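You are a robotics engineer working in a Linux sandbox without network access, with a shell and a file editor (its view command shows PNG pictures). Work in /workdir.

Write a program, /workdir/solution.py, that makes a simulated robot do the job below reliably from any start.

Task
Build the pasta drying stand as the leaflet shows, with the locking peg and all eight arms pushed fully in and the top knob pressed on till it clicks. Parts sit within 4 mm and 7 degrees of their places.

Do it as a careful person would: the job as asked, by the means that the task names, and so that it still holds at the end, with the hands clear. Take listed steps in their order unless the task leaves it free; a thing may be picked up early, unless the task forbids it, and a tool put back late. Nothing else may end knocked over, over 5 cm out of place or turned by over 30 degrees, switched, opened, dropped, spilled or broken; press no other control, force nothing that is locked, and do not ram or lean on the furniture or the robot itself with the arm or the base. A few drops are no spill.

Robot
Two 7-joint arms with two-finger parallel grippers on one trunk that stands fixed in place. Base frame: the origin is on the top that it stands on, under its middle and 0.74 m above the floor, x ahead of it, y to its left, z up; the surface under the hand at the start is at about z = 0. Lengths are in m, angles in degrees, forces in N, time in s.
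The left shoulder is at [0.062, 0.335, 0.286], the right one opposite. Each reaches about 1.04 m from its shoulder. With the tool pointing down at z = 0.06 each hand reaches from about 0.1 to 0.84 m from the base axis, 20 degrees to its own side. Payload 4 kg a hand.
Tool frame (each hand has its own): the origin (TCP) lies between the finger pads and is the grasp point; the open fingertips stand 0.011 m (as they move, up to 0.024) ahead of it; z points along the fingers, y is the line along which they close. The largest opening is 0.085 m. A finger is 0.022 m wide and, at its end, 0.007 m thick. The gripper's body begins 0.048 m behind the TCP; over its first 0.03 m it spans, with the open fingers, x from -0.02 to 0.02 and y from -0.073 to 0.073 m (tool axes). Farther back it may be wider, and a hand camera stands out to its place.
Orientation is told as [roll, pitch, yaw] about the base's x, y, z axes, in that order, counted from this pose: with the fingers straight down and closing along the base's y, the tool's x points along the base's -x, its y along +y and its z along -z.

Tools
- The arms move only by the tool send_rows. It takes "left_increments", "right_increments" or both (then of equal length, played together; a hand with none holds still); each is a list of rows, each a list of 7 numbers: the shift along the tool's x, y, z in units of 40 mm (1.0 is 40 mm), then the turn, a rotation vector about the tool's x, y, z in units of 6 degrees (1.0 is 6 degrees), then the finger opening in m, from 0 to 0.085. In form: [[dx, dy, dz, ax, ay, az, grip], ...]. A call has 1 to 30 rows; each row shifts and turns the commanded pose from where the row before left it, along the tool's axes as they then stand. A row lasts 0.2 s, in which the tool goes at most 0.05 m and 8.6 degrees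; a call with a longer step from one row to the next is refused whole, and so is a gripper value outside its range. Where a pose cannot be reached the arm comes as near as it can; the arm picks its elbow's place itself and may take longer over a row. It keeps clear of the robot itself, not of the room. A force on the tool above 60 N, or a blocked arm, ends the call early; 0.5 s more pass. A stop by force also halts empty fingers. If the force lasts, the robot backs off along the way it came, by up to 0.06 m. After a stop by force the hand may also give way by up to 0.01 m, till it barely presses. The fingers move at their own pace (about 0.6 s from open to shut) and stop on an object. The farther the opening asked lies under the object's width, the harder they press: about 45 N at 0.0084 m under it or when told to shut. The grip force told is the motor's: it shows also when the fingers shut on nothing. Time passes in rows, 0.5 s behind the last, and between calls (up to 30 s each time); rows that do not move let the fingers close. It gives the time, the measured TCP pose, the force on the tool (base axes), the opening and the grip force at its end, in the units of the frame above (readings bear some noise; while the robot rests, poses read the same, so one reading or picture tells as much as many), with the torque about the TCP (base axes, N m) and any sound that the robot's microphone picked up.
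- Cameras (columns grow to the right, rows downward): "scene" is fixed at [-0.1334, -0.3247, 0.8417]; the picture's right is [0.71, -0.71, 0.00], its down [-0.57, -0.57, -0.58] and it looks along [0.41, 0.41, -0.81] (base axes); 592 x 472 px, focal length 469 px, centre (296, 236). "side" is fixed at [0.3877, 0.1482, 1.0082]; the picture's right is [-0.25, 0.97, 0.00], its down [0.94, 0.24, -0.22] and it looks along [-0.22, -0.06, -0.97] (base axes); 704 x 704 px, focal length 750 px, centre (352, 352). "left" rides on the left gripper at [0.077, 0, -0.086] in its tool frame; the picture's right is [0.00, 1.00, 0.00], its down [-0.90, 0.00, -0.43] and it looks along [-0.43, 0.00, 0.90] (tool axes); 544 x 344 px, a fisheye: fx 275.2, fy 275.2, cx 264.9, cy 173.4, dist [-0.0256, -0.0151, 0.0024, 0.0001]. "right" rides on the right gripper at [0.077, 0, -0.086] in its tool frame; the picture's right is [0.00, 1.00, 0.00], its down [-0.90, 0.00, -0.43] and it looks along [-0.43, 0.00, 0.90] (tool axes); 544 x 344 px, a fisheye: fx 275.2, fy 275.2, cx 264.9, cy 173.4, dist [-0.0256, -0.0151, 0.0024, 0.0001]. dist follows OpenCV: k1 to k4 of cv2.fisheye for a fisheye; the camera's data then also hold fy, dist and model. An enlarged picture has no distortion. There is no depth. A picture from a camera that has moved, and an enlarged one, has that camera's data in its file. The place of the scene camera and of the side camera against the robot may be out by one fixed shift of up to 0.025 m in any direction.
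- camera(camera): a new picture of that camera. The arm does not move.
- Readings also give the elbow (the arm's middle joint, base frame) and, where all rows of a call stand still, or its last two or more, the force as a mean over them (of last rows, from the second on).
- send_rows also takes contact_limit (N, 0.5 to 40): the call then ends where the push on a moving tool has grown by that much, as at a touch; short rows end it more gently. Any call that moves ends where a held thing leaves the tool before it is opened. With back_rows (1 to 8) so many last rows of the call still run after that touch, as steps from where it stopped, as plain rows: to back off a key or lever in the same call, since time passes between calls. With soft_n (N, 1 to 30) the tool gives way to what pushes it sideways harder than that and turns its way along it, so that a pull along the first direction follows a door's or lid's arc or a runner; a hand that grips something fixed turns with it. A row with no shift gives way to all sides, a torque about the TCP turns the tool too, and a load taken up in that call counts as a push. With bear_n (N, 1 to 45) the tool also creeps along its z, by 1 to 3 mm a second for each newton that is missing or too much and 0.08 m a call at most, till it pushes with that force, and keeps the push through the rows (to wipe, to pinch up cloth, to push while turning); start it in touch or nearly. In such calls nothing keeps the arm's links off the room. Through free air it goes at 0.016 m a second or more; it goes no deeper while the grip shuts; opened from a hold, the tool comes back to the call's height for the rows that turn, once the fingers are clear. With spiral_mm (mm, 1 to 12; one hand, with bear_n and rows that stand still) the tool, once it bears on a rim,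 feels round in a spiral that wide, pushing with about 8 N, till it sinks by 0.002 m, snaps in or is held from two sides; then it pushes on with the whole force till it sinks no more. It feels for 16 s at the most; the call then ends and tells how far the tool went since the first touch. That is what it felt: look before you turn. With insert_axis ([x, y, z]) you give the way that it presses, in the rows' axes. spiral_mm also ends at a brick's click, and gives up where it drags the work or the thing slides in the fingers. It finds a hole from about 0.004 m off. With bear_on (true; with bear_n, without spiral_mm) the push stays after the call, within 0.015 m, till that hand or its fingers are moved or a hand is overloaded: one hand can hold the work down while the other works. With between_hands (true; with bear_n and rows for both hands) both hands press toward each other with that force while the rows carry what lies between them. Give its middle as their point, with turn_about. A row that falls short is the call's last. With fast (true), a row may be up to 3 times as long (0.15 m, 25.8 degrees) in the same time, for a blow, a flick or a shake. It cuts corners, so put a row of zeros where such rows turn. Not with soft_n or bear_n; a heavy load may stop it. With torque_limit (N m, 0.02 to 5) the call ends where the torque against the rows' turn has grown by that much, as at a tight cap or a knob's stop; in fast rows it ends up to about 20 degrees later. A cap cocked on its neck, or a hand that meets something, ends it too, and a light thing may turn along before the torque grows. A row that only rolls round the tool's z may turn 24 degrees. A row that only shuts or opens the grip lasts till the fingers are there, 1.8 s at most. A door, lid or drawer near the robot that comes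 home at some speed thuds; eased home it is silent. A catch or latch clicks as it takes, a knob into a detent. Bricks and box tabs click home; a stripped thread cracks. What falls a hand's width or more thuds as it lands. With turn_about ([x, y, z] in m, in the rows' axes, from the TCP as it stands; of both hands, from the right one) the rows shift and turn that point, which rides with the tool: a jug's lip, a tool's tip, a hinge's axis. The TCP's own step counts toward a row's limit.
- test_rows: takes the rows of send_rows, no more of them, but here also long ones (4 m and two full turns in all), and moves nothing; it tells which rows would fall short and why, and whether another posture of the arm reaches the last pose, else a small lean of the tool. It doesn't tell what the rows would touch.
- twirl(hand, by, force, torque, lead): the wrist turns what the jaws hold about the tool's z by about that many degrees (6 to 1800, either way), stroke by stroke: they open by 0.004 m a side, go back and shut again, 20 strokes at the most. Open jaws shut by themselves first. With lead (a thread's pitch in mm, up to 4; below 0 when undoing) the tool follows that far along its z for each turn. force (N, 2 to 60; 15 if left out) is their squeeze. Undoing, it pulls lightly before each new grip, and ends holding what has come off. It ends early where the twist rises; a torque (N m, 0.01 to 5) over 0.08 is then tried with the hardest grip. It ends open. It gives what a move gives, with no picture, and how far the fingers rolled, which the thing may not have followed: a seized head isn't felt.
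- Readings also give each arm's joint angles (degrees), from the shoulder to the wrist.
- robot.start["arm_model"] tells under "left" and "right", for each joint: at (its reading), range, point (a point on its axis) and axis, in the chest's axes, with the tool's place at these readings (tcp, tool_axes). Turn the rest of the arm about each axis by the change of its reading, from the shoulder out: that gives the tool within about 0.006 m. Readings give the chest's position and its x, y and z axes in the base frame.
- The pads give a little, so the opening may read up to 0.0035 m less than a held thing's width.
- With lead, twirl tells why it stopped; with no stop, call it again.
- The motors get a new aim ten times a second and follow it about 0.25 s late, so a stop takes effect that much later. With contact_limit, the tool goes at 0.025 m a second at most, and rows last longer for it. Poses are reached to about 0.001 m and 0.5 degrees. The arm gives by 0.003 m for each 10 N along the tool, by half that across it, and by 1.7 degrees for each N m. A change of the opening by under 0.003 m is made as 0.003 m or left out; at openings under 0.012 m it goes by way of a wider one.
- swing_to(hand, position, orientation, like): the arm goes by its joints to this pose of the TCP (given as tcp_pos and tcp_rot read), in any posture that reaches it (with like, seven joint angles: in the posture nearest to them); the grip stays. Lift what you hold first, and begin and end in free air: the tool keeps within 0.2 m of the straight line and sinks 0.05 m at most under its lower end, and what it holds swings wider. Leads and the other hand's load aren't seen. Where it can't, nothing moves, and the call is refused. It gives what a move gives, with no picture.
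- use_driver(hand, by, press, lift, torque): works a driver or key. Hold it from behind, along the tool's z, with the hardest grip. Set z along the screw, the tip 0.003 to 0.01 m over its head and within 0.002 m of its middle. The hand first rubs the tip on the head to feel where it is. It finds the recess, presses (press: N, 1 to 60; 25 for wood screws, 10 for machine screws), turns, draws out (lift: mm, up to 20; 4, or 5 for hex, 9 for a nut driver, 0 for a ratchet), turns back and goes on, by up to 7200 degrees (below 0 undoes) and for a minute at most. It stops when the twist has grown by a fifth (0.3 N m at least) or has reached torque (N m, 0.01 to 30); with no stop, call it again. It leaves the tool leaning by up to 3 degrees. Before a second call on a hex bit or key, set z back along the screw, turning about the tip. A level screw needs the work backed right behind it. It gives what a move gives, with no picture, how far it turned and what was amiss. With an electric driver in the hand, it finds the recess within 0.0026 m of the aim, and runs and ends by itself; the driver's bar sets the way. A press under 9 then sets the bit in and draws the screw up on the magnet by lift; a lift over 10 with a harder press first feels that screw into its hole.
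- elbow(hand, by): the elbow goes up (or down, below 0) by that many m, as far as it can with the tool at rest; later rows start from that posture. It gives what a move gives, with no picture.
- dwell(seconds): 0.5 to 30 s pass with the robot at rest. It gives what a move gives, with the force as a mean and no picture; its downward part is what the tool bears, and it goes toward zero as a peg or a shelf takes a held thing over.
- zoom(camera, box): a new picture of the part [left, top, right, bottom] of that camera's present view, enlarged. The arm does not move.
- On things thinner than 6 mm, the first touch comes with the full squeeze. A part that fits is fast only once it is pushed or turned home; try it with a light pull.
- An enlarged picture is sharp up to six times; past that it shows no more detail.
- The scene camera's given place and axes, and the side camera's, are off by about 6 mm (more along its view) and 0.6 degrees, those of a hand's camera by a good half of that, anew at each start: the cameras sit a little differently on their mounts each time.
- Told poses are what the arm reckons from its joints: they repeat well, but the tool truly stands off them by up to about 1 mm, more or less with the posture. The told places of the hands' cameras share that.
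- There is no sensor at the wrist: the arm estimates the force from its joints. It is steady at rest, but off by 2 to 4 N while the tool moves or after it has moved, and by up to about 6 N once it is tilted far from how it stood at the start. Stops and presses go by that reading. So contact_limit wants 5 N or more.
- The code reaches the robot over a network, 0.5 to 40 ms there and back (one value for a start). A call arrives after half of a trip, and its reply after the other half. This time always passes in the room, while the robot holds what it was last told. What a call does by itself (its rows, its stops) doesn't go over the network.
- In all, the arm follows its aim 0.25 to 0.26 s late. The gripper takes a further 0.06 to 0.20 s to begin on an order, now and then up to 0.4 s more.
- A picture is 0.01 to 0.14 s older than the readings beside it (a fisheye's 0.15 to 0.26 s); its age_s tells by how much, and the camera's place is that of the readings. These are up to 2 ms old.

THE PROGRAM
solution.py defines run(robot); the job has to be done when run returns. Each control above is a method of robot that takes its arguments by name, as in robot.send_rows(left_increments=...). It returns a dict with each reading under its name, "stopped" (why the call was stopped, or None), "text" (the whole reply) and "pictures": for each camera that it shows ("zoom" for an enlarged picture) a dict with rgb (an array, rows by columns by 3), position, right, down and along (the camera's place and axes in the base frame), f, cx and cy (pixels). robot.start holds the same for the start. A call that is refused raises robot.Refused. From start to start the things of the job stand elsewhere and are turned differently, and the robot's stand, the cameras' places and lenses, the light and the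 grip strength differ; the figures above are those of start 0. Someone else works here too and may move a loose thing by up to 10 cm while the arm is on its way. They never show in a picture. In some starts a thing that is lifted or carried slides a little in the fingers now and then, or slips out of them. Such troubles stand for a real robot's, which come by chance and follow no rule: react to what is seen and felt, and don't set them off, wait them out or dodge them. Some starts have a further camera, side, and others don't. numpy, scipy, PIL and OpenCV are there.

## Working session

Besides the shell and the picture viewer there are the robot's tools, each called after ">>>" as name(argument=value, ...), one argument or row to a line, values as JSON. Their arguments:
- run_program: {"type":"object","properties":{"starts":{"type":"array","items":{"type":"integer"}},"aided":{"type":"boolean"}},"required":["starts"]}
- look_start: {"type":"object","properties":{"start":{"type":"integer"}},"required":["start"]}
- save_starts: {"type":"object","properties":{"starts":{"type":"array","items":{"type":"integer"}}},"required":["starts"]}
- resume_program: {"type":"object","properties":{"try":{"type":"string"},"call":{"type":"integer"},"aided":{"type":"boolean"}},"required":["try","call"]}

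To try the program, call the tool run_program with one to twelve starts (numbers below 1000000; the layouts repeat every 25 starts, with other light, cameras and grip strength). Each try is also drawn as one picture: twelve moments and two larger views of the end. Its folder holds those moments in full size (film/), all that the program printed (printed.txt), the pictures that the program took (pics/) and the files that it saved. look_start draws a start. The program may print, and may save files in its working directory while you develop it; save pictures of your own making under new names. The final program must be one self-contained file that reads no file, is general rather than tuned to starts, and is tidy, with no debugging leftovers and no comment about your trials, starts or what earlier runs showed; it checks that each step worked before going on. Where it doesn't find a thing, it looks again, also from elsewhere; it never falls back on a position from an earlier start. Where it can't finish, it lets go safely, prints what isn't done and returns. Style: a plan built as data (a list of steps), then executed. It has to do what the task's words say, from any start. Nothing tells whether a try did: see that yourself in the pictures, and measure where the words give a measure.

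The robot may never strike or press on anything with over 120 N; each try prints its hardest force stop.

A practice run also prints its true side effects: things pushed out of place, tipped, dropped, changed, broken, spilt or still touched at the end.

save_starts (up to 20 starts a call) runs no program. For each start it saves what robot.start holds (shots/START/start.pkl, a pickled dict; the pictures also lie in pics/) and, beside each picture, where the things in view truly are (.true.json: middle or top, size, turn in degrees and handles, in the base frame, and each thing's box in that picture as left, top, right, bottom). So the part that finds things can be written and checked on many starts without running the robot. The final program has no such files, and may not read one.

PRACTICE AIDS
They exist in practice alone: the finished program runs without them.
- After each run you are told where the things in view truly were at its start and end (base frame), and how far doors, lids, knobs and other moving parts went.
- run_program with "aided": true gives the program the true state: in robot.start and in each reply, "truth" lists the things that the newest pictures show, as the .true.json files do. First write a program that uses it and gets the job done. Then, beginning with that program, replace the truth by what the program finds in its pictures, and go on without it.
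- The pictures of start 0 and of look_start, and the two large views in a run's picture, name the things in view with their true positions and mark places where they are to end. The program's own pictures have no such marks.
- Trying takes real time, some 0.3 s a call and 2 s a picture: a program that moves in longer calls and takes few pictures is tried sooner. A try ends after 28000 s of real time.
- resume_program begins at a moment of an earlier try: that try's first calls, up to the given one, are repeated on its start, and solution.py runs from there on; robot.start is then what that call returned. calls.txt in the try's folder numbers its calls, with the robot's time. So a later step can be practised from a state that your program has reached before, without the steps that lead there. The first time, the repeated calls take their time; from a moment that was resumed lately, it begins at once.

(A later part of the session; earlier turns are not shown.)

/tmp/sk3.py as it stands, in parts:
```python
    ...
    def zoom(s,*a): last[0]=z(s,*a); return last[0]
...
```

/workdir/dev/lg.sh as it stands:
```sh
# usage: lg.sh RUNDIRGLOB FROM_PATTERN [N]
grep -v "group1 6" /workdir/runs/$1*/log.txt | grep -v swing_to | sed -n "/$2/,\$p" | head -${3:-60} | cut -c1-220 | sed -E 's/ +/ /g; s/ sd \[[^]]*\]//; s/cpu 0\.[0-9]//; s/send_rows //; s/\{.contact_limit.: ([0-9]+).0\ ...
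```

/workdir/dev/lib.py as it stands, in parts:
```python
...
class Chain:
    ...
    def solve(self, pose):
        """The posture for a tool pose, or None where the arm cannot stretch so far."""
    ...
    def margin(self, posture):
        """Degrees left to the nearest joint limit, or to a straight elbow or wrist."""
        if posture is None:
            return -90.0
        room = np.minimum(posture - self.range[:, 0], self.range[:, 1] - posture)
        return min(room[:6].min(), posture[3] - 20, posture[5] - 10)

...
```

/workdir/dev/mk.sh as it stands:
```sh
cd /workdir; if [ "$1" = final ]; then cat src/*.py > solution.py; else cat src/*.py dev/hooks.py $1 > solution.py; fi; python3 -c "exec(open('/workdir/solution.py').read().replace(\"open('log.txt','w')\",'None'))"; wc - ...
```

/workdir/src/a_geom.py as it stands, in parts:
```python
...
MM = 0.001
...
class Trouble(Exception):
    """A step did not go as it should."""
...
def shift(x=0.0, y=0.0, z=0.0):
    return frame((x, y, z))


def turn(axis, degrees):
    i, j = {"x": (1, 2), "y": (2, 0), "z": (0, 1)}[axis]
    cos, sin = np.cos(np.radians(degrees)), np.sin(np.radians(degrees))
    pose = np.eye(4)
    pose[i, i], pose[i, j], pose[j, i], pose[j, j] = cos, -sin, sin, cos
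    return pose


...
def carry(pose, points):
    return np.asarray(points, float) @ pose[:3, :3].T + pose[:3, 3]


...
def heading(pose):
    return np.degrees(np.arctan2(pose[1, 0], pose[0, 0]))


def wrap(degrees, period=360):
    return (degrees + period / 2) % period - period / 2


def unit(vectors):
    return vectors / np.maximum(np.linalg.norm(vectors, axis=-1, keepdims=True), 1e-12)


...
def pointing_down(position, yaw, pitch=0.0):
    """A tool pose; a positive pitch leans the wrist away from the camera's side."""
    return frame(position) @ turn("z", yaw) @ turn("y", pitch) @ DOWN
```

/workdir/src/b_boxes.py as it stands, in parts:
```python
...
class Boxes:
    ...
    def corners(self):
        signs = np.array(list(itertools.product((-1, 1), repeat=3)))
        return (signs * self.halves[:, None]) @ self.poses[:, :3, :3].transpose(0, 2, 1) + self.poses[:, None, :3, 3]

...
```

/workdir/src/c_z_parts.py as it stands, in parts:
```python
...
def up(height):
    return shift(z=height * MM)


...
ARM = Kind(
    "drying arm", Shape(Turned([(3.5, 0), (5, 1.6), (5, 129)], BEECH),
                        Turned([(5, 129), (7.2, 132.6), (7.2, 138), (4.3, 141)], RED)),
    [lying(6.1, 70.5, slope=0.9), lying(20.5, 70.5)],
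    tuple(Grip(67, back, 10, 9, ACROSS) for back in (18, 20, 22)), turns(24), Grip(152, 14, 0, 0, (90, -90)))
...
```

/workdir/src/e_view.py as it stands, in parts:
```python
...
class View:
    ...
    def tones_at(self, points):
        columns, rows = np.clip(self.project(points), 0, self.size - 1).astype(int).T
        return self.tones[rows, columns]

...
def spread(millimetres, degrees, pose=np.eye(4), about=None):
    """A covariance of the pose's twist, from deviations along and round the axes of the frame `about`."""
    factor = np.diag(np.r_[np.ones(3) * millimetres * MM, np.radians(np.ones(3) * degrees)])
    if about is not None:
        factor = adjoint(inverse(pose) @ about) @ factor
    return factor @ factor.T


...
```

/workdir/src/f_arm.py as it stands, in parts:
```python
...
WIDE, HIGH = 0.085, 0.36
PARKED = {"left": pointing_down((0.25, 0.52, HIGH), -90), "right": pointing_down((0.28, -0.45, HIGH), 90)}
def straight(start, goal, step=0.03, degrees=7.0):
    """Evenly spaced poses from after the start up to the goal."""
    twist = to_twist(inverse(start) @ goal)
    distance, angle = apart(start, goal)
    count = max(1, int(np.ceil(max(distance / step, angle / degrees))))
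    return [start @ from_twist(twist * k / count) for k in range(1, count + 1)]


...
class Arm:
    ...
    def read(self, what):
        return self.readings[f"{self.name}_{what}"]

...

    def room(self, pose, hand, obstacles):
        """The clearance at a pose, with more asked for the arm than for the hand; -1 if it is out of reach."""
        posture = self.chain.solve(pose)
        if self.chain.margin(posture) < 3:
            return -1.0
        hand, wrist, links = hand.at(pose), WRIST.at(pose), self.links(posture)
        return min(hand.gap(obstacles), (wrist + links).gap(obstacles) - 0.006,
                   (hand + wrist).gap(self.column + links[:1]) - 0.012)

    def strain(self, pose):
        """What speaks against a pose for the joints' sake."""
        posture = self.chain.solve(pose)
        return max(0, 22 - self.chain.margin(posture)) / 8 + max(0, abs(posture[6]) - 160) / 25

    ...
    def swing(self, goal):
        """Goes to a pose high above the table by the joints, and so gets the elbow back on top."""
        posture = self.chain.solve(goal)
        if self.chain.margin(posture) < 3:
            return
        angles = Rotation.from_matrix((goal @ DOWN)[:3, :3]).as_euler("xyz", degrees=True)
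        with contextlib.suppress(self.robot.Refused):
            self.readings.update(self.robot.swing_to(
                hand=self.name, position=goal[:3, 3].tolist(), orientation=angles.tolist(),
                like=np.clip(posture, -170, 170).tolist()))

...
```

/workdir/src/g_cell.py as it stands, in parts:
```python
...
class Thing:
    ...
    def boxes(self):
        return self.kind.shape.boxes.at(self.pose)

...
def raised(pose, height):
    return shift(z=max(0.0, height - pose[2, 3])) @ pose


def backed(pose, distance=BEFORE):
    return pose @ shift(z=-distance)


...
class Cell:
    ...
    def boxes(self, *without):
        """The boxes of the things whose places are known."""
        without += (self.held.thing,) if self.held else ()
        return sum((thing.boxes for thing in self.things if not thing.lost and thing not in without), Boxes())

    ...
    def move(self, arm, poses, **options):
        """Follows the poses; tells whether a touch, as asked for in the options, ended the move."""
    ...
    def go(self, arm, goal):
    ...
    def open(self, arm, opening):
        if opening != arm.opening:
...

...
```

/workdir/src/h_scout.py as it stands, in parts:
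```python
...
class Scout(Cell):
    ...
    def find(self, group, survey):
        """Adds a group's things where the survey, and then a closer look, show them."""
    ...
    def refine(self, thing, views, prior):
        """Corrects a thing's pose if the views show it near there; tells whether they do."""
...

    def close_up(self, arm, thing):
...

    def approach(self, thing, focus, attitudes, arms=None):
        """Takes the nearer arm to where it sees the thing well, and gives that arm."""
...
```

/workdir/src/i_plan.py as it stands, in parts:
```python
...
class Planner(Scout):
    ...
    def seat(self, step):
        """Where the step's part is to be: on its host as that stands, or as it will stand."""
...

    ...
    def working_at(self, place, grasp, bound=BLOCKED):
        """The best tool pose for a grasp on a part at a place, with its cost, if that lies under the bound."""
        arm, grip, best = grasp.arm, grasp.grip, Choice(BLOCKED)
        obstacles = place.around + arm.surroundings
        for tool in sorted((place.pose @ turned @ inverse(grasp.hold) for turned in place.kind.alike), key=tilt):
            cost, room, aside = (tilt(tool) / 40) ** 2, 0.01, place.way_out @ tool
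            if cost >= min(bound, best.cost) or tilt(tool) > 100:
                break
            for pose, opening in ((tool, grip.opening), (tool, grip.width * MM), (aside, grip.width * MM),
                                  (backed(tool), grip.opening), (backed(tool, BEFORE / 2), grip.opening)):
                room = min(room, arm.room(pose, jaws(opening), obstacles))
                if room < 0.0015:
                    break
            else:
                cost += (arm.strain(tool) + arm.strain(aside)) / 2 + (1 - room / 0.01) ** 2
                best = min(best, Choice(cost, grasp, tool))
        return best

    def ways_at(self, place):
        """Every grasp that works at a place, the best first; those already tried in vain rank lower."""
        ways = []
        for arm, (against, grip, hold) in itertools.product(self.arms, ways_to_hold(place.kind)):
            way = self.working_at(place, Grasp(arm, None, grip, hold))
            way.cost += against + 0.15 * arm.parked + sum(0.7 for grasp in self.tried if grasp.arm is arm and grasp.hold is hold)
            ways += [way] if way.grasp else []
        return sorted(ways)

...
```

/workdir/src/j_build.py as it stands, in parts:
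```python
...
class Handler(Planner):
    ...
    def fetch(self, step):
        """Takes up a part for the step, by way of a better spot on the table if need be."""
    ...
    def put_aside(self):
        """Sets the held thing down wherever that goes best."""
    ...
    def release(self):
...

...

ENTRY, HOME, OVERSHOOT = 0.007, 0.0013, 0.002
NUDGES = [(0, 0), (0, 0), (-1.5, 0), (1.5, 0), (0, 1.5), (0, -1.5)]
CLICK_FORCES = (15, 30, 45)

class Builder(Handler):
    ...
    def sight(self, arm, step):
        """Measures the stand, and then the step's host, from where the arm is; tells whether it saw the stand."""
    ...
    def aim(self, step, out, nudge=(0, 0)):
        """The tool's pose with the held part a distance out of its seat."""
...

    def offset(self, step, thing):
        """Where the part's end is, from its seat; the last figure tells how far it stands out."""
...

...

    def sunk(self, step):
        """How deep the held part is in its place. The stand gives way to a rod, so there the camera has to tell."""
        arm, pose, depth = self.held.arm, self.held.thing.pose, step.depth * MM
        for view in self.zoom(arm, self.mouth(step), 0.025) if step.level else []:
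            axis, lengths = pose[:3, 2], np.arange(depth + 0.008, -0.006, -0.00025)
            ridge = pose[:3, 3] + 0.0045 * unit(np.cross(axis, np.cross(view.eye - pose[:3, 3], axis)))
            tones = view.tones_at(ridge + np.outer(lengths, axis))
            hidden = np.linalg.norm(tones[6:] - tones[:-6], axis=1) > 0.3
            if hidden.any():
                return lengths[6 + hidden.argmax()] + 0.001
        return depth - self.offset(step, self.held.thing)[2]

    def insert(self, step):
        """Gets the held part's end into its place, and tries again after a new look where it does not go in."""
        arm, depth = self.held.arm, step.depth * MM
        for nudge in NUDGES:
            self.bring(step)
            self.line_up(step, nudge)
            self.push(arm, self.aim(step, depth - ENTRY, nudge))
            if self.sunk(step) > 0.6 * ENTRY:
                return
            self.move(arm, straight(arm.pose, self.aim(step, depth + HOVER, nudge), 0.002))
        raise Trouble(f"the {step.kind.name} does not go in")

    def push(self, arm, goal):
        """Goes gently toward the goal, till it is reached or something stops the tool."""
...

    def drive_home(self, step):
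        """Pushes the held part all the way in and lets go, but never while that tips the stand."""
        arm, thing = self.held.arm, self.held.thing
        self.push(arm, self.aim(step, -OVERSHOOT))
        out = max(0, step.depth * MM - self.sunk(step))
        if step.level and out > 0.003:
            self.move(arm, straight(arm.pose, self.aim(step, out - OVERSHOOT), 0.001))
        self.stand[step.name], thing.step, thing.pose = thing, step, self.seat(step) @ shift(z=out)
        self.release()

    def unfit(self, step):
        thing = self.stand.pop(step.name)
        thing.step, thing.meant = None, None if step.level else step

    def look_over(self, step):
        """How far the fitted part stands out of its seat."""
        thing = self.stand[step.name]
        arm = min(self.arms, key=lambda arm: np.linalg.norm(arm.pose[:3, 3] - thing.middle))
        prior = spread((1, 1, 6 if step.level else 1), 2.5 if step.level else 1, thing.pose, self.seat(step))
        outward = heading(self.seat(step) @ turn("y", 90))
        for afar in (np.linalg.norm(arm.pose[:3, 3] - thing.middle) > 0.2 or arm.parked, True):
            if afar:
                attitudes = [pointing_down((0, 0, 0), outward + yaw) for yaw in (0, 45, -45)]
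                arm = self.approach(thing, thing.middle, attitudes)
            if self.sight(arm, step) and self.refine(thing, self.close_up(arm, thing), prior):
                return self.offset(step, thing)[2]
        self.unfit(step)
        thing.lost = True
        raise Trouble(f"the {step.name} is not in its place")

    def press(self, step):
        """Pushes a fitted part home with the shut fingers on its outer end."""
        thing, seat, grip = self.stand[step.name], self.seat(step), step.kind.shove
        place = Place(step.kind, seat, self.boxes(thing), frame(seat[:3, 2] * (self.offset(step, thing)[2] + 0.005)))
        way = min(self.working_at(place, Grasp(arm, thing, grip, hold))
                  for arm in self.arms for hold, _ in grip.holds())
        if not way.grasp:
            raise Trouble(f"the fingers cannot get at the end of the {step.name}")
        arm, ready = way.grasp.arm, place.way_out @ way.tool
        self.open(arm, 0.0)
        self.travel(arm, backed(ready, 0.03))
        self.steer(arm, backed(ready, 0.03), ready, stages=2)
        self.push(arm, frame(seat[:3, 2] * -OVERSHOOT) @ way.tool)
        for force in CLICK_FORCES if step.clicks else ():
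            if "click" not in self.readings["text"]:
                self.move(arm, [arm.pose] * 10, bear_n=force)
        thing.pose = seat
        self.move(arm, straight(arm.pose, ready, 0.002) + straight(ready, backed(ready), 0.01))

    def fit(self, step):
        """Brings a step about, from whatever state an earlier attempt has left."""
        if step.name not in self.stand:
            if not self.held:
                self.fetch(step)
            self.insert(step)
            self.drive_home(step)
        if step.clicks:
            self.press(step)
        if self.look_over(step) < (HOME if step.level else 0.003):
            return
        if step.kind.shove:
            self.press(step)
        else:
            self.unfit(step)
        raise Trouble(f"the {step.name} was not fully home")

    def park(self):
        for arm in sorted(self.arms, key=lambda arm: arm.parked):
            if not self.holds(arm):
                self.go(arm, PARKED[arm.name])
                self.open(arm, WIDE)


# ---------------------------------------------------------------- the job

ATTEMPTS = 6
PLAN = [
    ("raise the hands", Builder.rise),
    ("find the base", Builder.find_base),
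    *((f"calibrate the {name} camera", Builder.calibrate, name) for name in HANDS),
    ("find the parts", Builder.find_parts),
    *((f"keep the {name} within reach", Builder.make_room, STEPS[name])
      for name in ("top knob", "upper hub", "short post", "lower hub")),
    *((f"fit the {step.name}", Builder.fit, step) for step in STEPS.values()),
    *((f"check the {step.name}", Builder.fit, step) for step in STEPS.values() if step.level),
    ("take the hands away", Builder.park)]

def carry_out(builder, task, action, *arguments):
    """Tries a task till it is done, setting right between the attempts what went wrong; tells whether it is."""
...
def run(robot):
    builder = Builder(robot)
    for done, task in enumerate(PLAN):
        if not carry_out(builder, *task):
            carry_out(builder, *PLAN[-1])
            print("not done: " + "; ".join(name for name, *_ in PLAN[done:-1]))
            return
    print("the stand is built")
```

```bash
cd /workdir && python3 - <<'E'
p='src/j_build.py'; s=open(p).read()
def rep(a,b):
    global s
    assert s.count(a)==1,(s.count(a),a); s=s.replace(a,b)
def fn(name,new):
    global s
    i=s.index('    def %s('%name); j=s.find('\n    def ',i+5); k=s.find('\n\n\n',i)
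    j=min(x for x in (j,k+1) if x>0); s=s[:i]+new.strip('\n')+'\n'+s[j:]
rep('ENTRY, HOME, OVERSHOOT = 0.007, 0.0013, 0.002','ENTRY, HOME, OVERSHOOT, DROOP = 0.007, 0.002, 0.002, 2.2')
rep('CLICK_FORCES = (15, 30, 45)','CLICK_FORCES = (15, 25, 35, 45)')
fn('sunk','''
    def sunk(self, step):
        """How deep the held part is in its place.

        The stand gives way to a rod, so there the camera has to tell: the mouth is the darkest spot along it.
        """
        arm, pose = self.held.arm, self.held.thing.pose
        depth = step.depth * MM - self.offset(step, self.held.thing)[2]
        for view in self.zoom(arm, self.mouth(step), 0.025) if step.level else []:
            axis, lengths = pose[:3, 2], np.arange(depth + 0.004, -0.004, -0.00025)
            ridge = pose[:3, 3] + 0.0045 * unit(np.cross(axis, np.cross(view.eye - pose[:3, 3], axis)))
            brightness = view.tones_at(ridge + np.outer(lengths, axis))[:, 2]
            dark = lengths[brightness < brightness.min() + 0.2]
            depth = min(depth, (dark[0] if step.kind is ARM else dark[-1]) + 0.0012)
        return depth
''')
rep("axis, lengths = pose[:3, 2], np.arange(depth + 0.004, -0.004, -0.00025)","axis, lengths = pose[:3, 2], depth + np.arange(0.004, -0.011, -0.00025)")
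rep('> 0.6 * ENTRY','> 0.7 * ENTRY')
fn('drive_home','''
    def drive_home(self, step):
        """Pushes the held part all the way in and lets go, but never while that tips the stand.

        A rod also takes its host back to the middle of its play.
        """
        arm, thing, host = self.held.arm, self.held.thing, self.stand[step.host]
        if step.level:
            host.pose = host.pose @ turn("z", wrap(heading(self.stand["base"].pose) - heading(host.pose), 45))
        self.readings.pop("heard", None)
        self.push(arm, self.aim(step, -OVERSHOOT))
        out = max(0, step.depth * MM - self.sunk(step))
        if step.level and out > 0.003:
            self.move(arm, straight(arm.pose, self.aim(step, out - OVERSHOOT), 0.001))
        self.stand[step.name], thing.step, thing.pose = thing, step, self.seat(step) @ shift(z=out)
        self.release()
''')
fn('look_over','''
    def look_over(self, step, arm=None):
        """How far the fitted part stands out of its seat, as seen by the given arm or from beside the part."""
        thing = self.stand[step.name]
        out, outward = self.offset(step, thing)[2], heading(self.seat(step) @ turn("y", 90))
        for yaws in (None, (90, -90), (45, -45, 0))[arm is None:]:
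            if yaws:
                focus = carry(thing.pose, thing.kind.shape.middle * 1.4)
                arm = self.approach(thing, focus, [pointing_down((0, 0, 0), outward + yaw) for yaw in yaws])
            if self.sight(arm, step):
                mouth = self.seat(step) @ up(step.depth / 2)
                thing.pose = mouth @ turn("y", DROOP * step.level) @ up(-step.depth / 2) @ shift(z=out)
                prior = spread((0.5, 0.5, 6), 1.5, thing.pose, mouth) if step.level else spread(1, 1)
                if self.refine(thing, self.close_up(arm, thing), prior):
                    return self.offset(step, thing)[2]
        self.unfit(step)
        thing.lost = True
        raise Trouble(f"the {step.name} is not in its place")

    @property
    def clicked(self):
        return any(sound in self.readings.get("heard", "") for sound in ("snap", "click"))
''')
rep('''            if "click" not in self.readings["text"]:
''','''            if not self.clicked:
''')
rep('''        self.move(arm, straight(arm.pose, ready, 0.002) + straight(ready, backed(ready), 0.01))
''','''        self.move(arm, straight(arm.pose, ready, 0.002) + straight(ready, backed(ready), 0.01))
        if step.clicks and not self.clicked:
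            raise Trouble(f"the {step.name} has not clicked")
''')
fn('fit','''
    def fit(self, step):
        """Brings a step about, from whatever state an earlier attempt has left."""
        arm = None
        if step.name not in self.stand:
            self.fetch(step)
            arm = self.held.arm
            self.insert(step)
            self.drive_home(step)
        if step.clicks and not self.clicked:
            self.look_over(step, arm)
            self.press(step)
            arm = None
        if self.look_over(step, arm) < (HOME if step.level else 0.003):
            return
        if step.kind.shove:
            self.press(step)
        else:
            self.unfit(step)
        raise Trouble(f"the {step.name} was not fully home")
''')
fn('park','''
    def park(self):
        for arm in sorted(self.arms, key=lambda arm: arm.parked):
            self.go(arm, PARKED[arm.name])
            self.open(arm, WIDE)

    def lower_and_let_go(self):
        """Lowers what is held, right where it is, till it touches something."""
        if self.held:
            arm, drop = self.held.arm, self.held.thing.boxes.corners()[..., 2].min()
            self.push(arm, shift(z=-drop) @ arm.pose)
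            self.release()

    def withdraw(self):
        """Leaves the work as it is, with the hands empty and clear of it."""
        for action in (lambda: self.held and self.put_aside(), self.lower_and_let_go, self.park, self.rise):
            with contextlib.suppress(Trouble, self.robot.Refused):
                if not all(arm.parked for arm in self.arms):
                    action()
''')
rep('''            carry_out(builder, *PLAN[-1])
            print("not done: " + "; ".join(name for name, *_ in PLAN[done:-1]))''','''            builder.withdraw()
            print("not done: " + "; ".join(name for name, *_ in PLAN[done:]))''')
open(p,'w').write(s)

p='src/i_plan.py'; s=open(p).read()
rep('''                cost += (arm.strain(tool) + arm.strain(aside)) / 2 + (1 - room / 0.01) ** 2
''','''                cost += (arm.strain(tool) + arm.strain(aside)) / 2 + (1 - room / 0.01) ** 2
                cost += min(2, arm.strain(raised(backed(tool), 0.3)) / 2)
''')
rep('''            way.cost += against + 0.15 * arm.parked + sum(0.7 for grasp in self.tried if grasp.arm is arm and grasp.hold is hold)
''','''            way.cost += against + 0.15 * arm.parked
            way.cost += sum(0.7 if grasp.hold is hold else 0.3 for grasp in self.tried if grasp.arm is arm)
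''')
open(p,'w').write(s)
E
sed -n '/def look_over/,/def press/p' src/j_build.py | head -5; sh dev/mk.sh; cd dev;  (timeout 560 python3 t_plan2.py 0 1 2 3 4 5 6 > /tmp/p1.txt 2>&1 & timeout 560 python3 t_plan2.py 7 8 9 11 12 > /tmp/p2.txt 2>&1; wait); cat /tmp/p1.txt /tmp/p2.txt | sed -E 's/ [lr][012]:[0-9]+\/[0-9]+\([01]\.[0-9]\)/ ./g'
```

```text
    def look_over(self, step, arm=None):
        """How far the fitted part stands out of its seat, as seen by the given arm or from beside the part."""
        thing = self.stand[step.name]
        out, outward = self.offset(step, thing)[2], heading(self.seat(step) @ turn("y", 90))
        for yaws in (None, (90, -90), (45, -45, 0))[arm is None:]:
1871 solution.py
Traceback (most recent call last):
  File "/workdir/dev/t_plan2.py", line 16, in <module>
    c,stop=b.plan(STEPS[n]); c.grasp.thing.meant=STEPS[n]
           ~~~~~~^^^^^^^^^^
  File "/workdir/src/i_plan.py", line 131, in plan
    takes = self.ways_at(Place(step.kind, thing.pose, now))
  File "/workdir/src/i_plan.py", line 87, in ways_at
    way = self.working_at(place, Grasp(arm, None, grip, hold))
  File "/workdir/src/i_plan.py", line 79, in working_at
    cost += min(2, arm.strain(raised(backed(tool), 0.3)) / 2)
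                   ~~~~~~~~~~^^^^^^^^^^^^^^^^^^^^^^^^^^^
  File "/workdir/src/f_arm.py", line 80, in strain
    return max(0, 22 - self.chain.margin(posture)) / 8 + max(0, abs(posture[6]) - 160) / 25
                                                                    ~~~~~~~^^^
TypeError: 'NoneType' object is not subscriptable
Traceback (most recent call last):
  File "/workdir/dev/t_plan2.py", line 16, in <module>
    c,stop=b.plan(STEPS[n]); c.grasp.thing.meant=STEPS[n]
           ~~~~~~^^^^^^^^^^
  File "/workdir/src/i_plan.py", line 127, in plan
    direct, _ = self.joined(onward, Place(step.kind, thing.pose, self.by_then(step, thing)), best.cost)
                ~~~~~~~~~~~^^^^^^^^^^^^^^^^^^^^^^^^^^^^^^^^^^^^^^^^^^^^^^^^^^^^^^^^^^^^^^^^^^^^^^^^^^^^
  File "/workdir/src/i_plan.py", line 97, in joined
    there = self.working_at(place, way.grasp, best[0].cost - way.cost)
  File "/workdir/src/i_plan.py", line 79, in working_at
    cost += min(2, arm.strain(raised(backed(tool), 0.3)) / 2)
                   ~~~~~~~~~~^^^^^^^^^^^^^^^^^^^^^^^^^^^
  File "/workdir/src/f_arm.py", line 80, in strain
    return max(0, 22 - self.chain.margin(posture)) / 8 + max(0, abs(posture[6]) - 160) / 25
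                                                                    ~~~~~~~^^^
TypeError: 'NoneType' object is not subscriptable
```

```bash
cd /workdir && python3 - <<'E'
def edit(p,*pairs):
    s=open(p).read()
    for a,b in pairs:
        assert s.count(a)==1,(p,s.count(a),a); s=s.replace(a,b)
    open(p,'w').write(s)
edit('src/i_plan.py',('cost += min(2, arm.strain(raised(backed(tool), 0.3)) / 2)','cost += 0 if arm.reaches(raised(backed(tool), 0.3)) else 2'))
edit('src/f_arm.py',('''    def room(self, pose''','''    def reaches(self, pose):
        return self.chain.margin(self.chain.solve(pose)) >= 3

    def room(self, pose'''),('''        posture = self.chain.solve(goal)
        if self.chain.margin(posture) < 3:
            return
''','''        if not self.reaches(goal):
            return
'''),('like=np.clip(posture, -170, 170)','like=np.clip(self.chain.solve(goal), -170, 170)'))
E
cat > dev/ed.py <<'E'
def edit(p,*pairs):
    p='/workdir/src/'+p if '/' not in p else p; s=open(p).read()
    for a,b in pairs:
        assert s.count(a)==1,(p,s.count(a),a); s=s.replace(a,b)
    open(p,'w').write(s)
def fn(p,name,new):
    p='/workdir/src/'+p; s=open(p).read()
    i=s.index('    def %s('%name); ends=[x for x in (s.find('\n    def ',i+5),s.find('\n    @',i+5),s.find('\n    # ---',i+5),s.find('\n\n\n',i)+1) if x>0]
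    j=min(ends) if ends else len(s); open(p,'w').write(s[:i]+new.strip('\n')+'\n'+s[j:])
E
sh dev/mk.sh; cd dev;  (timeout 560 python3 t_plan2.py 0 1 2 3 4 5 6 > /tmp/p1.txt 2>&1 & timeout 560 python3 t_plan2.py 7 8 9 11 12 > /tmp/p2.txt 2>&1; wait); cat /tmp/p1.txt /tmp/p2.txt | sed -E 's/ [lr][012]:[0-9]+\/[0-9]+\([01]\.[0-9]\)/ ./g'
```

```text
1873 solution.py
0 [short postr0:15/15(4.7)@[ 0.5  -0.27]>][lower hubr0:15/15(4.6)@[ 0.35 -0.03]>]l0:15/15(1.4) . . . . . . . . l0:30/30(4.5) . . . . l1:15/15(2.4) 39.8s
1 [top knobr1:15/15(5.2)@[ 0.35 -0.12]>]l0:0/0(0.5) . r2:30/30(2.6) . . . . . . . . . . . . 54.3s
2 . . r2:25/22(8.3)@[ 0.37 -0.06]>l2:2/30(1.5) . . . . . . . . . . . . 45.2s
3 . . l2:18/12(6.7)@[ 0.31 -0.22]>l2:2/30(1.6) . . . . . . . . . . . l1:30/30(3.3) 41.6s
4 . . r2:20/22(9.6)@[ 0.37 -0.09]>l2:2/30(1.5) . . . . . . r0:15/15(2.4) . . . . l1:15/15(3.2) 43.3s
5 . . r1:15/30(3.1) l1:30/30(4.9) . . . . . . . . . . l1:30/30(3.3) 33.3s
6 [lower hubr0:15/15(7.4)@[ 0.5  -0.36]>]l0:15/15(1.9) . . . . . . . . l0:30/30(2.3) . . . . l1:30/30(3.3) 39.1s
7 . . l1:18/31(2.4) . . . . . . . . . . . l1:15/15(2.3) 34.6s
8 . . . . . . . . . . . . . . l1:30/30(3.6) 31.3s
9 . . . . . . . . . . . . . . l1:30/30(3.3) 35.5s
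11 . . r0:0/30(2.2) r0:30/30(4.1) . . . . . . . . . . . 37.1s
12 . . r1:30/30(2.7) . . . . . . . . . . . l1:30/30(3.3) 33.0s
```

>>> run_program(
  starts=[0,1,2,10],
  aided=true,
)

```text
start 0: the program ran to its end; ended at 1047 s after 597 calls; force stops 0; side effects: none; picture: runs/022_start0/film.png
truly, at the start (base frame, m): marble base middle [0.302, 0.207, 0.034], turned -83.0 degrees; tall post middle [0.442, 0.336, 0.087], turned -87.0 degrees; locking peg middle [0.212, -0.236, 0.021], turned -174.0 degrees; square hub middle [0.158, 0.294, 0.014], turned -104.0 degrees; drying arm middle [0.183, 0.018, 0.021], turned -174.0 degrees; drying arm middle [0.186, -0.014, 0.021], turned -174.0 degrees; drying arm middle [0.189, -0.046, 0.021], turned -174.0 degrees; drying arm middle [0.193, -0.077, 0.021], turned -174.0 degrees; square hub middle [0.137, 0.417, 0.014], turned -102.0 degrees; drying arm middle [0.196, -0.109, 0.021], turned -174.0 degrees; drying arm middle [0.199, -0.141, 0.021], turned -174.0 degrees; drying arm middle [0.203, -0.173, 0.021], turned -174.0 degrees; drying arm middle [0.206, -0.205, 0.021], turned -174.0 degrees; short post middle [0.261, 0.349, 0.043], turned -68.0 degrees; noodle wand middle [0.42, 0.434, 0.062], turned -99.0 degrees; top knob middle [0.35, 0.348, 0.014], turned -73.0 degrees
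truly, at the end (base frame, m): marble base middle [0.302, 0.207, 0.034], turned -83.0 degrees; tall post middle [0.302, 0.207, 0.111], turned 97.0 degrees; locking peg middle [0.306, 0.157, 0.049], turned -85.0 degrees; square hub middle [0.302, 0.206, 0.163], turned 7.0 degrees; drying arm middle [0.313, 0.126, 0.161], turned -82.0 degrees; drying arm middle [0.383, 0.215, 0.16], turned 6.0 degrees; drying arm middle [0.293, 0.287, 0.16], turned 96.0 degrees; drying arm middle [0.222, 0.197, 0.161], turned -173.0 degrees; square hub middle [0.302, 0.207, 0.237], turned 53.0 degrees; drying arm middle [0.367, 0.158, 0.233], turned -37.0 degrees; drying arm middle [0.351, 0.272, 0.234], turned 53.0 degrees; drying arm middle [0.237, 0.257, 0.235], turned 142.0 degrees; drying arm middle [0.252, 0.143, 0.233], turned -128.0 degrees; short post middle [0.302, 0.207, 0.22], turned 8.0 degrees; noodle wand middle [0.256, 0.253, 0.08], turned -83.0 degrees; top knob middle [0.302, 0.207, 0.265], turned -21.0 degrees
fit the locking peg: the locking peg was not fully home
fit the locking peg: the locking peg was not fully home
check the locking peg: the fingers cannot get at the end of the locking peg
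check the locking peg: the fingers cannot get at the end of the locking peg
check the locking peg: the fingers cannot get at the end of the locking peg
check the locking peg: the fingers cannot get at the end of the locking peg
check the locking peg: the fingers cannot get at the end of the locking peg
check the locking peg: the fingers cannot get at the end of the locking peg
not done: check the locking peg; check the lower arm 1; check the lower arm 2; check the lower arm 3; check the lower arm 4; check the upper arm 1; check the upper arm 2; check the upper arm 3; check the upper arm 4; take the hands away
calls 597 real 1466 cpu 103

start 1: the program ran to its end; ended at 346 s after 137 calls; force stops 0; side effects: none; picture: runs/022_start1/film.png
truly, at the start (base frame, m): marble base middle [0.355, 0.104, 0.034], turned -86.0 degrees; tall post middle [0.441, 0.228, 0.087], turned -63.0 degrees; locking peg middle [0.32, -0.336, 0.021], turned -152.0 degrees; square hub middle [0.223, 0.235, 0.014], turned -85.0 degrees; drying arm middle [0.198, -0.111, 0.021], turned -152.0 degrees; drying arm middle [0.213, -0.139, 0.021], turned -152.0 degrees; drying arm middle [0.228, -0.168, 0.021], turned -152.0 degrees; drying arm middle [0.243, -0.196, 0.021], turned -152.0 degrees; square hub middle [0.247, 0.333, 0.014], turned -118.0 degrees; drying arm middle [0.258, -0.224, 0.021], turned -152.0 degrees; drying arm middle [0.273, -0.252, 0.021], turned -152.0 degrees; drying arm middle [0.288, -0.281, 0.021], turned -152.0 degrees; drying arm middle [0.303, -0.309, 0.021], turned -152.0 degrees; short post middle [0.33, 0.343, 0.043], turned -105.0 degrees; noodle wand middle [0.394, 0.36, 0.062], turned -96.0 degrees; top knob middle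 [0.318, 0.259, 0.014], turned -80.0 degrees
truly, at the end (base frame, m): marble base middle [0.355, 0.104, 0.034], turned -86.0 degrees; tall post middle [0.511, 0.287, 0.019], turned -31.0 degrees; locking peg middle [0.32, -0.336, 0.021], turned -152.0 degrees; square hub middle [0.223, 0.235, 0.014], turned -85.0 degrees; drying arm middle [0.198, -0.111, 0.021], turned -152.0 degrees; drying arm middle [0.213, -0.139, 0.021], turned -152.0 degrees; drying arm middle [0.228, -0.168, 0.021], turned -152.0 degrees; drying arm middle [0.243, -0.196, 0.021], turned -152.0 degrees; square hub middle [0.247, 0.333, 0.014], turned -118.0 degrees; drying arm middle [0.258, -0.224, 0.021], turned -152.0 degrees; drying arm middle [0.273, -0.252, 0.021], turned -152.0 degrees; drying arm middle [0.288, -0.281, 0.021], turned -152.0 degrees; drying arm middle [0.303, -0.309, 0.021], turned -152.0 degrees; short post middle [0.33, 0.343, 0.043], turned -105.0 degrees; noodle wand middle [0.312, 0.154, 0.08], turned -146.0 degrees; top knob middle [0.38, -0.121, 0.014], turned 40.0 degrees
             ~~~~~~~~^^^^^^^^^^^^^^^^^^^^^^^^^^^^^^^
  File "solution.py", line 1583, in aim
    return nearest_alike(step.kind, seat, self.held.thing.pose) @ inverse(self.held.hold)
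                                          ^^^^^^^^^^^^^^^
AttributeError: 'NoneType' object has no attribute 'thing'

calls 137 real 427 cpu 61

start 2: the program ran to its end; ended at 527 s after 224 calls; force stops 0; side effects: none; picture: runs/022_start2/film.png
truly, at the start (base frame, m): marble base middle [0.259, 0.078, 0.034], turned -60.0 degrees; tall post middle [0.345, 0.241, 0.087], turned -72.0 degrees; locking peg middle [0.211, -0.414, 0.021], turned -178.0 degrees; square hub middle [0.057, 0.136, 0.014], turned -79.0 degrees; drying arm middle [0.199, -0.158, 0.021], turned -178.0 degrees; drying arm middle [0.2, -0.19, 0.021], turned -178.0 degrees; drying arm middle [0.201, -0.222, 0.021], turned -178.0 degrees; drying arm middle [0.203, -0.254, 0.021], turned -178.0 degrees; square hub middle [0.158, 0.24, 0.014], turned -94.0 degrees; drying arm middle [0.204, -0.286, 0.021], turned -178.0 degrees; drying arm middle [0.205, -0.318, 0.021], turned -178.0 degrees; drying arm middle [0.206, -0.35, 0.021], turned -178.0 degrees; drying arm middle [0.207, -0.382, 0.021], turned -178.0 degrees; short post middle [0.307, 0.333, 0.043], turned -119.0 degrees; noodle wand middle [0.223, 0.38, 0.062], turned -113.0 degrees; top knob middle [0.244, 0.247, 0.014], turned -87.0 degrees
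truly, at the end (base frame, m): marble base middle [0.259, 0.078, 0.034], turned -60.0 degrees; tall post middle [0.258, 0.078, 0.111], turned 120.0 degrees; locking peg middle [0.501, 0.301, 0.006], turned 91.0 degrees; square hub middle [0.057, 0.136, 0.014], turned -79.0 degrees; drying arm middle [0.199, -0.158, 0.021], turned -178.0 degrees; drying arm middle [0.2, -0.19, 0.021], turned -178.0 degrees; drying arm middle [0.201, -0.222, 0.021], turned -178.0 degrees; drying arm middle [0.203, -0.254, 0.021], turned -178.0 degrees; square hub middle [0.158, 0.24, 0.014], turned -94.0 degrees; drying arm middle [0.204, -0.286, 0.021], turned -178.0 degrees; drying arm middle [0.205, -0.318, 0.021], turned -178.0 degrees; drying arm middle [0.206, -0.35, 0.021], turned -178.0 degrees; drying arm middle [0.207, -0.382, 0.021], turned -178.0 degrees; short post middle [0.307, 0.333, 0.043], turned -119.0 degrees; noodle wand middle [0.198, 0.103, 0.08], turned 91.0 degrees; top knob middle [0.244, 0.247, 0.014], turned -87.0 degrees
fit the locking peg: no camera can get a view of the tall post
fit the locking peg: no camera can get a view of the tall post
fit the locking peg: the fingers missed the locking peg
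fit the locking peg: the fingers missed the locking peg
fit the locking peg: the left arm fell short by 8 mm
fit the locking peg: the left arm fell short by 9 mm
not done: fit the locking peg; fit the lower hub; fit the lower arm 1; fit the lower arm 2; fit the lower arm 3; fit the lower arm 4; fit the short post; fit the upper hub; fit the upper arm 1; fit the upper arm 2; fit the upper arm 3; fit the upper arm 4; fit the top knob; check the locking peg; check the lower arm 1; check the lower arm 2; check the lower arm 3; check the lower arm 4; check the upper arm 1; check the upper arm 2; check the upper arm 3; check the upper arm 4; take the hands away
calls 224 real 684 cpu 85

start 10: the program ran to its end; ended at 431 s after 204 calls; force stops 0; side effects: none; picture: runs/022_start10/film.png
truly, at the start (base frame, m): marble base middle [0.323, 0.104, 0.034], turned -83.0 degrees; tall post middle [0.526, 0.112, 0.087], turned -106.0 degrees; locking peg middle [0.244, -0.371, 0.021], turned -166.0 degrees; square hub middle [0.143, 0.146, 0.014], turned -75.0 degrees; drying arm middle [0.18, -0.123, 0.021], turned -166.0 degrees; drying arm middle [0.188, -0.154, 0.021], turned -166.0 degrees; drying arm middle [0.195, -0.185, 0.021], turned -166.0 degrees; drying arm middle [0.203, -0.216, 0.021], turned -166.0 degrees; square hub middle [0.238, 0.362, 0.014], turned -99.0 degrees; drying arm middle [0.211, -0.247, 0.021], turned -166.0 degrees; drying arm middle [0.219, -0.279, 0.021], turned -166.0 degrees; drying arm middle [0.226, -0.31, 0.021], turned -166.0 degrees; drying arm middle [0.234, -0.341, 0.021], turned -166.0 degrees; short post middle [0.364, 0.35, 0.043], turned -59.0 degrees; noodle wand middle [0.473, 0.211,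 0.062], turned -93.0 degrees; top knob middle [0.344, 0.252, 0.014], turned -77.0 degrees
truly, at the end (base frame, m): marble base middle [0.323, 0.104, 0.034], turned -83.0 degrees; tall post middle [0.324, 0.105, 0.111], turned -83.0 degrees; locking peg middle [0.329, 0.058, 0.05], turned -83.0 degrees; square hub middle [0.208, 0.133, 0.014], turned 108.0 degrees; drying arm middle [0.18, -0.123, 0.021], turned -166.0 degrees; drying arm middle [0.188, -0.154, 0.021], turned -166.0 degrees; drying arm middle [0.195, -0.185, 0.021], turned -166.0 degrees; drying arm middle [0.203, -0.216, 0.021], turned -166.0 degrees; square hub middle [0.238, 0.362, 0.014], turned -99.0 degrees; drying arm middle [0.211, -0.248, 0.021], turned -166.0 degrees; drying arm middle [0.219, -0.279, 0.021], turned -166.0 degrees; drying arm middle [0.226, -0.31, 0.021], turned -166.0 degrees; drying arm middle [0.234, -0.341, 0.021], turned -166.0 degrees; short post middle [0.364, 0.35, 0.043], turned -59.0 degrees; noodle wand middle [0.278, 0.151, 0.08], turned 52.0 degrees; top knob middle [0.344, 0.252, 0.014], turned -77.0 degrees
             ~~~~~~~~^^^^^^^^^^^^^^^^^^^^^^^^^^^^^^^
  File "solution.py", line 1583, in aim
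    return nearest_alike(step.kind, seat, self.held.thing.pose) @ inverse(self.held.hold)
                                          ^^^^^^^^^^^^^^^
AttributeError: 'NoneType' object has no attribute 'thing'

calls 204 real 561 cpu 68
```

```bash
cd /workdir && echo ==1; sh dev/lg.sh 022_start1/ "fit the tall post" 14 2>/dev/null || true; sh dev/lg.sh 022_start1 "fit the tall post" 14; echo ==10; sh dev/lg.sh 022_start10 "fit the lower hub" 30;
```

```text
==1
/workdir/runs/022_start1/log.txt:[124 318s] ===== fit the tall post
/workdir/runs/022_start1/log.txt:[124 318s] plan ('tall post', 'left', ([441., 228., 86.]), 'grip', 0, 'tilt 0', 'cost 0.2', None) 
/workdir/runs/022_start1/log.txt:[129 330s] tall post 1 sup 0.77 d [-0. -0. -0.1] [0. 0.1 -0.7] err [0.2 -0.2 -0.6] tilt 0
/workdir/runs/022_start1/log.txt:[131 334s] left cl12 [0.441, 0.2273, 0.1547] F [-0.9, 0.1, 2.1] op 0.0363 
/workdir/runs/022_start1/log.txt:[134 340s] left {} [0.4313, 0.1716, 0.2428] F [0.1, 2.2, -0.7] op 0.0 stopped in row 13 (left hand): the held thing left the tool; the commanded pose is now the measured one
/workdir/runs/022_start1/log.txt:[134 340s] TROUBLE the tall post slipped out of the fingers
/workdir/runs/022_start1/log.txt:[136 346s] group5 1 sup 0.73 d [-0.4 -0.1 -0.3] [-0.2 0.1 -0. ] 
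/workdir/runs/022_start1/log.txt:[137 346s] marble base 1 sup 0.66 d [-0.3 -0.1 -0.3] [0.2 -0.1 0.1] err [0.1 0.7 0.9] tilt 0
/workdir/runs/022_start1/log.txt:[137 346s] Traceback (most recent call last):
/workdir/runs/022_start1/log.txt: File "solution.py", line 1870, in run
/workdir/runs/022_start1/log.txt: try: _run(r)
/workdir/runs/022_start1/log.txt: ~~~~^^^
/workdir/runs/022_start1/log.txt: File "solution.py", line 1781, in run
/workdir/runs/022_start1/log.txt: if not carry_out(builder, *task):
==10
190 ===== fit the lower hub
190 plan ('lower hub', 'right', ([143., 146., 14.]), 'grip', 0, 'tilt 0', 'cost 0.4', None) cpu 1.3
196 hub 1 sup 0.68 d [-1. 0.2 0.3] [0. -0.3 -0.3] err [-1.5 -0.1 0.3] tilt 0
198 right cl12 [0.1411, 0.1458, 0.0288] F [1.1, 0.5, 1.8] op 0.0785 
201 right {} [0.1855, 0.1387, 0.2335] F [1.0, 1.5, 1.3] op 0.0053 stopped in row 11 (right hand): the held thing left the tool; the commanded pose is now the measured one
201 TROUBLE the hub slipped out of the fingers
203 group9 1 sup 0.69 d [0.7 -1.5 -0.5] [-0.2 -0.2 0.2] 
204 tall post 1 sup 0.59 d [-0.2 0. -0.6] [-0. 0.1 0. ] err [-1. 0.1 -1.6] tilt 0
204 Traceback (most recent call last):
 File "solution.py", line 1870, in run
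 try: _run(r)
 ~~~~^^^
 File "solution.py", line 1781, in run
 if not carry_out(builder, *task):
 ~~~~~~~~~^^^^^^^^^^^^^^^^
 File "solution.py", line 1863, in carry_out
 return _carry_out(b,task,*a)
 File "solution.py", line 1771, in carry_out
 action(builder, *arguments)
 ~~~~~~^^^^^^^^^^^^^^^^^^^^^
 File "solution.py", line 1712, in fit
 self.insert(step)
 ~~~~~~~~~~~^^^^^^
 File "solution.py", line 1631, in insert
 self.bring(step)
 ~~~~~~~~~~^^^^^^
 File "solution.py", line 1598, in bring
 return self.travel(arm, backed(self.aim(step, step.depth * MM + HOVER), 0.025))
 ~~~~~~~~^^^^^^^^^^^^^^^^^^^^^^^^^^^^^^^
 File "solution.py", line 1583, in aim
```

```bash
cd /workdir && echo ==2; sh dev/lg.sh 022_start2 "fit the locking peg" 62 | cut -c1-170; echo ==0;  sh dev/lg.sh 022_start0 "fit the locking peg" 36 | cut -c1-170
```

```text
==2
131 ===== fit the locking peg
131 plan ('locking peg', 'right', ([209., -414., 20.]), 'grip', 2, 'tilt 25', 'cost 8.5', ([0.32, -0.01, 0. ])) cpu 13.0
136 locking peg 1 sup 0.62 d [-1.3 0.4 -1.8] [0. 0.1 0. ] err [0.1 -0.3 0.7] tilt 0
138 right cl12 [0.2151, -0.4194, 0.0416] F [-0.2, -0.5, 1.7] op 0.0192 
145 locking peg 3 sup 0.66 d [-0.3 0.1 0.2] [0.2 0.2 -0. ] err [-0.4 0.5 0.7] tilt 23
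145 locking peg 3 sup 0.67 d [-0.3 0.1 0.2] [0.2 0.3 -0. ] err [-0.4 0.5 0.7] tilt 23
145 locking peg 3 sup 0.66 d [-0.3 0.1 0.2] [0.2 0.3 -0. ] err [-0.4 0.5 0.7] tilt 23
147 right cl8 [0.3198, -0.0549, 0.0284] F [1.0, -1.0, 1.4] op 0.01 
149 set_down ('', '') 
149 plan ('locking peg', 'left', ([320., -60., 6.]), 'grip', 2, 'tilt 2', 'cost 1.6', None) cpu 1.4
155 locking peg 1 sup 0.68 d [0.5 0.2 -0.4] [-0.1 0.2 -0. ] err [-1.3 0.4 0.8] tilt 14
157 left cl12 [0.32, -0.0617, 0.0286] F [-0.8, -1.1, 2.0] op 0.0185 
159 TROUBLE no camera can get a view of the tall post
164 locking peg 3 sup 0.66 d [0.5 -0.2 -0.2] [-0.3 0.7 -0. ] err [0.1 -1.4 0.8] tilt 14
164 locking peg 3 sup 0.66 d [0.6 -0.2 -0.1] [-0.3 0.8 -0. ] err [0.1 -1.3 1. ] tilt 14
164 locking peg 3 sup 0.66 d [0.6 -0.2 -0.1] [-0.3 0.8 -0. ] err [0.1 -1.3 1.1] tilt 14
166 left cl8 [0.4987, 0.3026, 0.0444] F [-3.7, -1.4, 2.8] op 0.0096 stopped in row 4 (left hand): the force on the tool changed by as much as was asked; the commanded pos
168 set_down ('', '') cpu 1.0
168 put_aside ('', '') cpu 2.0
168 plan ('locking peg', 'left', ([500., 300., 6.]), 'grip', 1, 'tilt 2', 'cost 2.2', None) cpu 1.3
170 locking peg 1 sup 0.63 d [0.2 -2. -1.4] [0.2 0.2 0. ] err [-0.2 -1.4 0.5] tilt 3
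172 left cl12 [0.4974, 0.3021, 0.0266] F [-1.3, -1.4, 1.2] op 0.0185 
174 TROUBLE no camera can get a view of the tall post
178 locking peg 3 sup 0.66 d [0.4 -0.3 0.4] [-0.3 0.4 -0. ] err [-0.3 -1.2 0.8] tilt 3
178 locking peg 3 sup 0.67 d [0.5 -0.3 0.5] [-0.3 0.5 -0. ] err [-0.2 -1. 1. ] tilt 3
178 locking peg 3 sup 0.67 d [0.6 -0.3 0.6] [-0.3 0.6 -0. ] err [-0.2 -1. 1.1] tilt 3
180 left cl8 [0.5011, 0.3037, 0.0267] F [-1.1, -1.4, 2.9] op 0.0096 
182 set_down ('', '') 
182 put_aside ('', '') cpu 1.0
182 plan ('locking peg', 'left', ([500., 300., 6.]), 'grip', 2, 'tilt 8', 'cost 2.7', None) cpu 1.4
184 locking peg 1 sup 0.63 d [0.3 1.5 0. ] [0.6 0.2 0. ] err [-0. -1. 0.7] tilt 3
186 left cl12 [0.4993, 0.3103, 0.0574] F [-4.9, -2.7, 2.9] op 0.0185 stopped in row 4 (left hand): the force on the tool changed by as much as was asked; the commanded po
187 TROUBLE the fingers missed the locking peg
197 locking peg 1 sup 0.63 d [-2.1 -2.7 -0.3] [-2. -0.4 0.1] err [-0.2 -1.5 2.7] tilt 3
197 relocate ('', '') cpu 6.9
197 plan ('locking peg', 'left', ([501., 300., 9.]), 'grip', 1, 'tilt 7', 'cost 2.7', None) cpu 1.3
200 locking peg 1 sup 0.62 d [0.7 -0.2 1.1] [0. -0.3 -0. ] err [0.1 -0.4 2.3] tilt 3
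202 left cl12 [0.499, 0.3104, 0.0571] F [-2.9, -2.0, 1.7] op 0.0189 stopped in row 4 (left hand): the force on the tool changed by as much as was asked; the commanded pos
203 TROUBLE the fingers missed the locking peg
215 locking peg 1 sup 0.54 d [-0. -2.4 -0.2] [-2. -0.1 0.1] err [-0.4 -1.2 0.3] tilt 3
215 relocate ('', '') cpu 6.7
215 plan ('locking peg', 'left', ([501., 300., 6.]), 'grip', 2, 'tilt 3', 'cost 3.3', None) cpu 1.4
218 locking peg 1 sup 0.61 d [-0.1 -0.3 0.5] [-0.1 -0.1 0. ] err [-0.2 -0.7 0.6] tilt 3
219 TROUBLE the left arm fell short by 8 mm
219 plan ('locking peg', 'left', ([501., 300., 7.]), 'grip', 1, 'tilt 3', 'cost 3.7', None) cpu 1.4
220 TROUBLE the left arm fell short by 9 mm
==0
166 ===== fit the locking peg
166 plan ('locking peg', 'left', ([209., -236., 20.]), 'grip', 0, 'tilt 0', 'cost 1.4', None) cpu 1.3
169 locking peg 1 sup 0.56 d [-1.4 0.5 -1.5] [0.1 -0.1 -0. ] err [-1.1 -0.6 0.9] tilt 0
171 left cl12 [0.2068, -0.2361, 0.0381] F [0.3, -1.2, 0.2] op 0.0192 
176 group9 1 sup 0.64 d [0.6 0.5 0.1] [0. -0. -0.2] 
177 tall post 1 sup 0.66 d [0.1 -0.1 -0. ] [-0.1 0. 0.4] err [-0.2 -0.7 -0.5] tilt 0
181 locking peg 3 sup 0.67 d [-0.5 -0.1 0.4] [-0.1 0.1 -0. ] err [1. -0.9 1.9] tilt 30
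181 locking peg 3 sup 0.67 d [-0.6 -0.1 0.4] [-0.1 0.1 -0. ] err [0.9 -0.9 1.9] tilt 30
181 locking peg 3 sup 0.67 d [-0.6 -0.1 0.4] [-0.1 0.1 -0. ] err [0.9 -0.9 1.9] tilt 30
184 tall post 1 sup 0.54 d [-0.1 0.6 0.8] [-0. 0. -0.] err [0.4 -0.5 0.3] tilt 0
187 left cl8 [0.3185, 0.1407, 0.0673] F [-0.6, -2.1, -1.8] op 0.0097 
188 sunk ('7.3 of 23.7', 'true out', '16.1') 
189 left cl8 [0.3171, 0.1564, 0.0685] F [-0.1, -4.8, -4.7] op 0.0097 
190 sunk ('13.6 of 23.7', 'true out', '0.1') 
194 group9 1 sup 0.54 d [1.4 1.2 0.6] [0. 0. -0.1] 
195 tall post 1 sup 0.49 d [-1.2 -1.4 -0.1] [-0. 0.4 -0.3] err [0.3 -1.3 0.1] tilt 0
196 locking peg 1 sup 0.71 d [-0.5 0.4 -5.3] [1. 1.5 0. ] err [1.5 -0.5 1.6] tilt 30
196 look_over ('locking peg', ([-0.75, 0.43, 4.77]), 'true out', '5.3', 'yaw -0.3') 
203 right cl8 [0.3149, 0.0939, 0.0655] F [0.9, -0.9, 0.5] op 0.0 stopped in row 8 (right hand): the force on the tool changed by as much as was asked; the commanded pose 
204 press ('locking peg', '') 
204 TROUBLE the locking peg was not fully home
207 group9 1 sup 0.78 d [-1.5 -1.4 -0.2] [-0.2 0.1 0.2] 
208 tall post 1 sup 0.65 d [0.6 0.6 0. ] [0. -0.1 -0.3] err [-0.3 0.3 -0.7] tilt 0
209 locking peg 1 sup 0.68 d [-0.3 0.2 3.5] [0. -0.8 0. ] err [1.3 0.8 3.2] tilt 31
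209 look_over ('locking peg', ([-0.63, 0.22, 3.51]), 'true out', '3.8', 'yaw -0.6') 
214 right cl8 [0.3137, 0.0953, 0.0666] F [1.3, -6.9, 2.4] op 0.0 
215 press ('locking peg', '') 
215 TROUBLE the locking peg was not fully home
218 group9 1 sup 0.77 d [0.1 -0.3 0.5] [-0.1 -0.1 -0.1] 
219 tall post 1 sup 0.67 d [-0. 0.3 -0. ] [-0.1 0.1 0. ] err [-0.2 0.2 -0.1] tilt 0
220 locking peg 1 sup 0.71 d [-0.3 0.2 1.8] [-0.1 -0.7 0. ] err [1.1 0.4 3.8] tilt 30
220 look_over ('locking peg', ([-0.68, 0.24, 1.81]), 'true out', '1.8', 'yaw -0.6') 
220 ===== fit the lower hub
220 plan ('lower hub', 'right', ([500., -270., 14.]), 'grip', 0, 'tilt 0', 'cost 0.7', None) cpu 1.0
224 hub 1 sup 0.71 d [-0. -0.3 1.1] [0. -0.4 -0.2] err [0.3 -0.1 1.1] tilt 0
226 right cl12 [0.5009, -0.2705, 0.029] F [0.1, -1.0, 1.5] op 0.0785 
```

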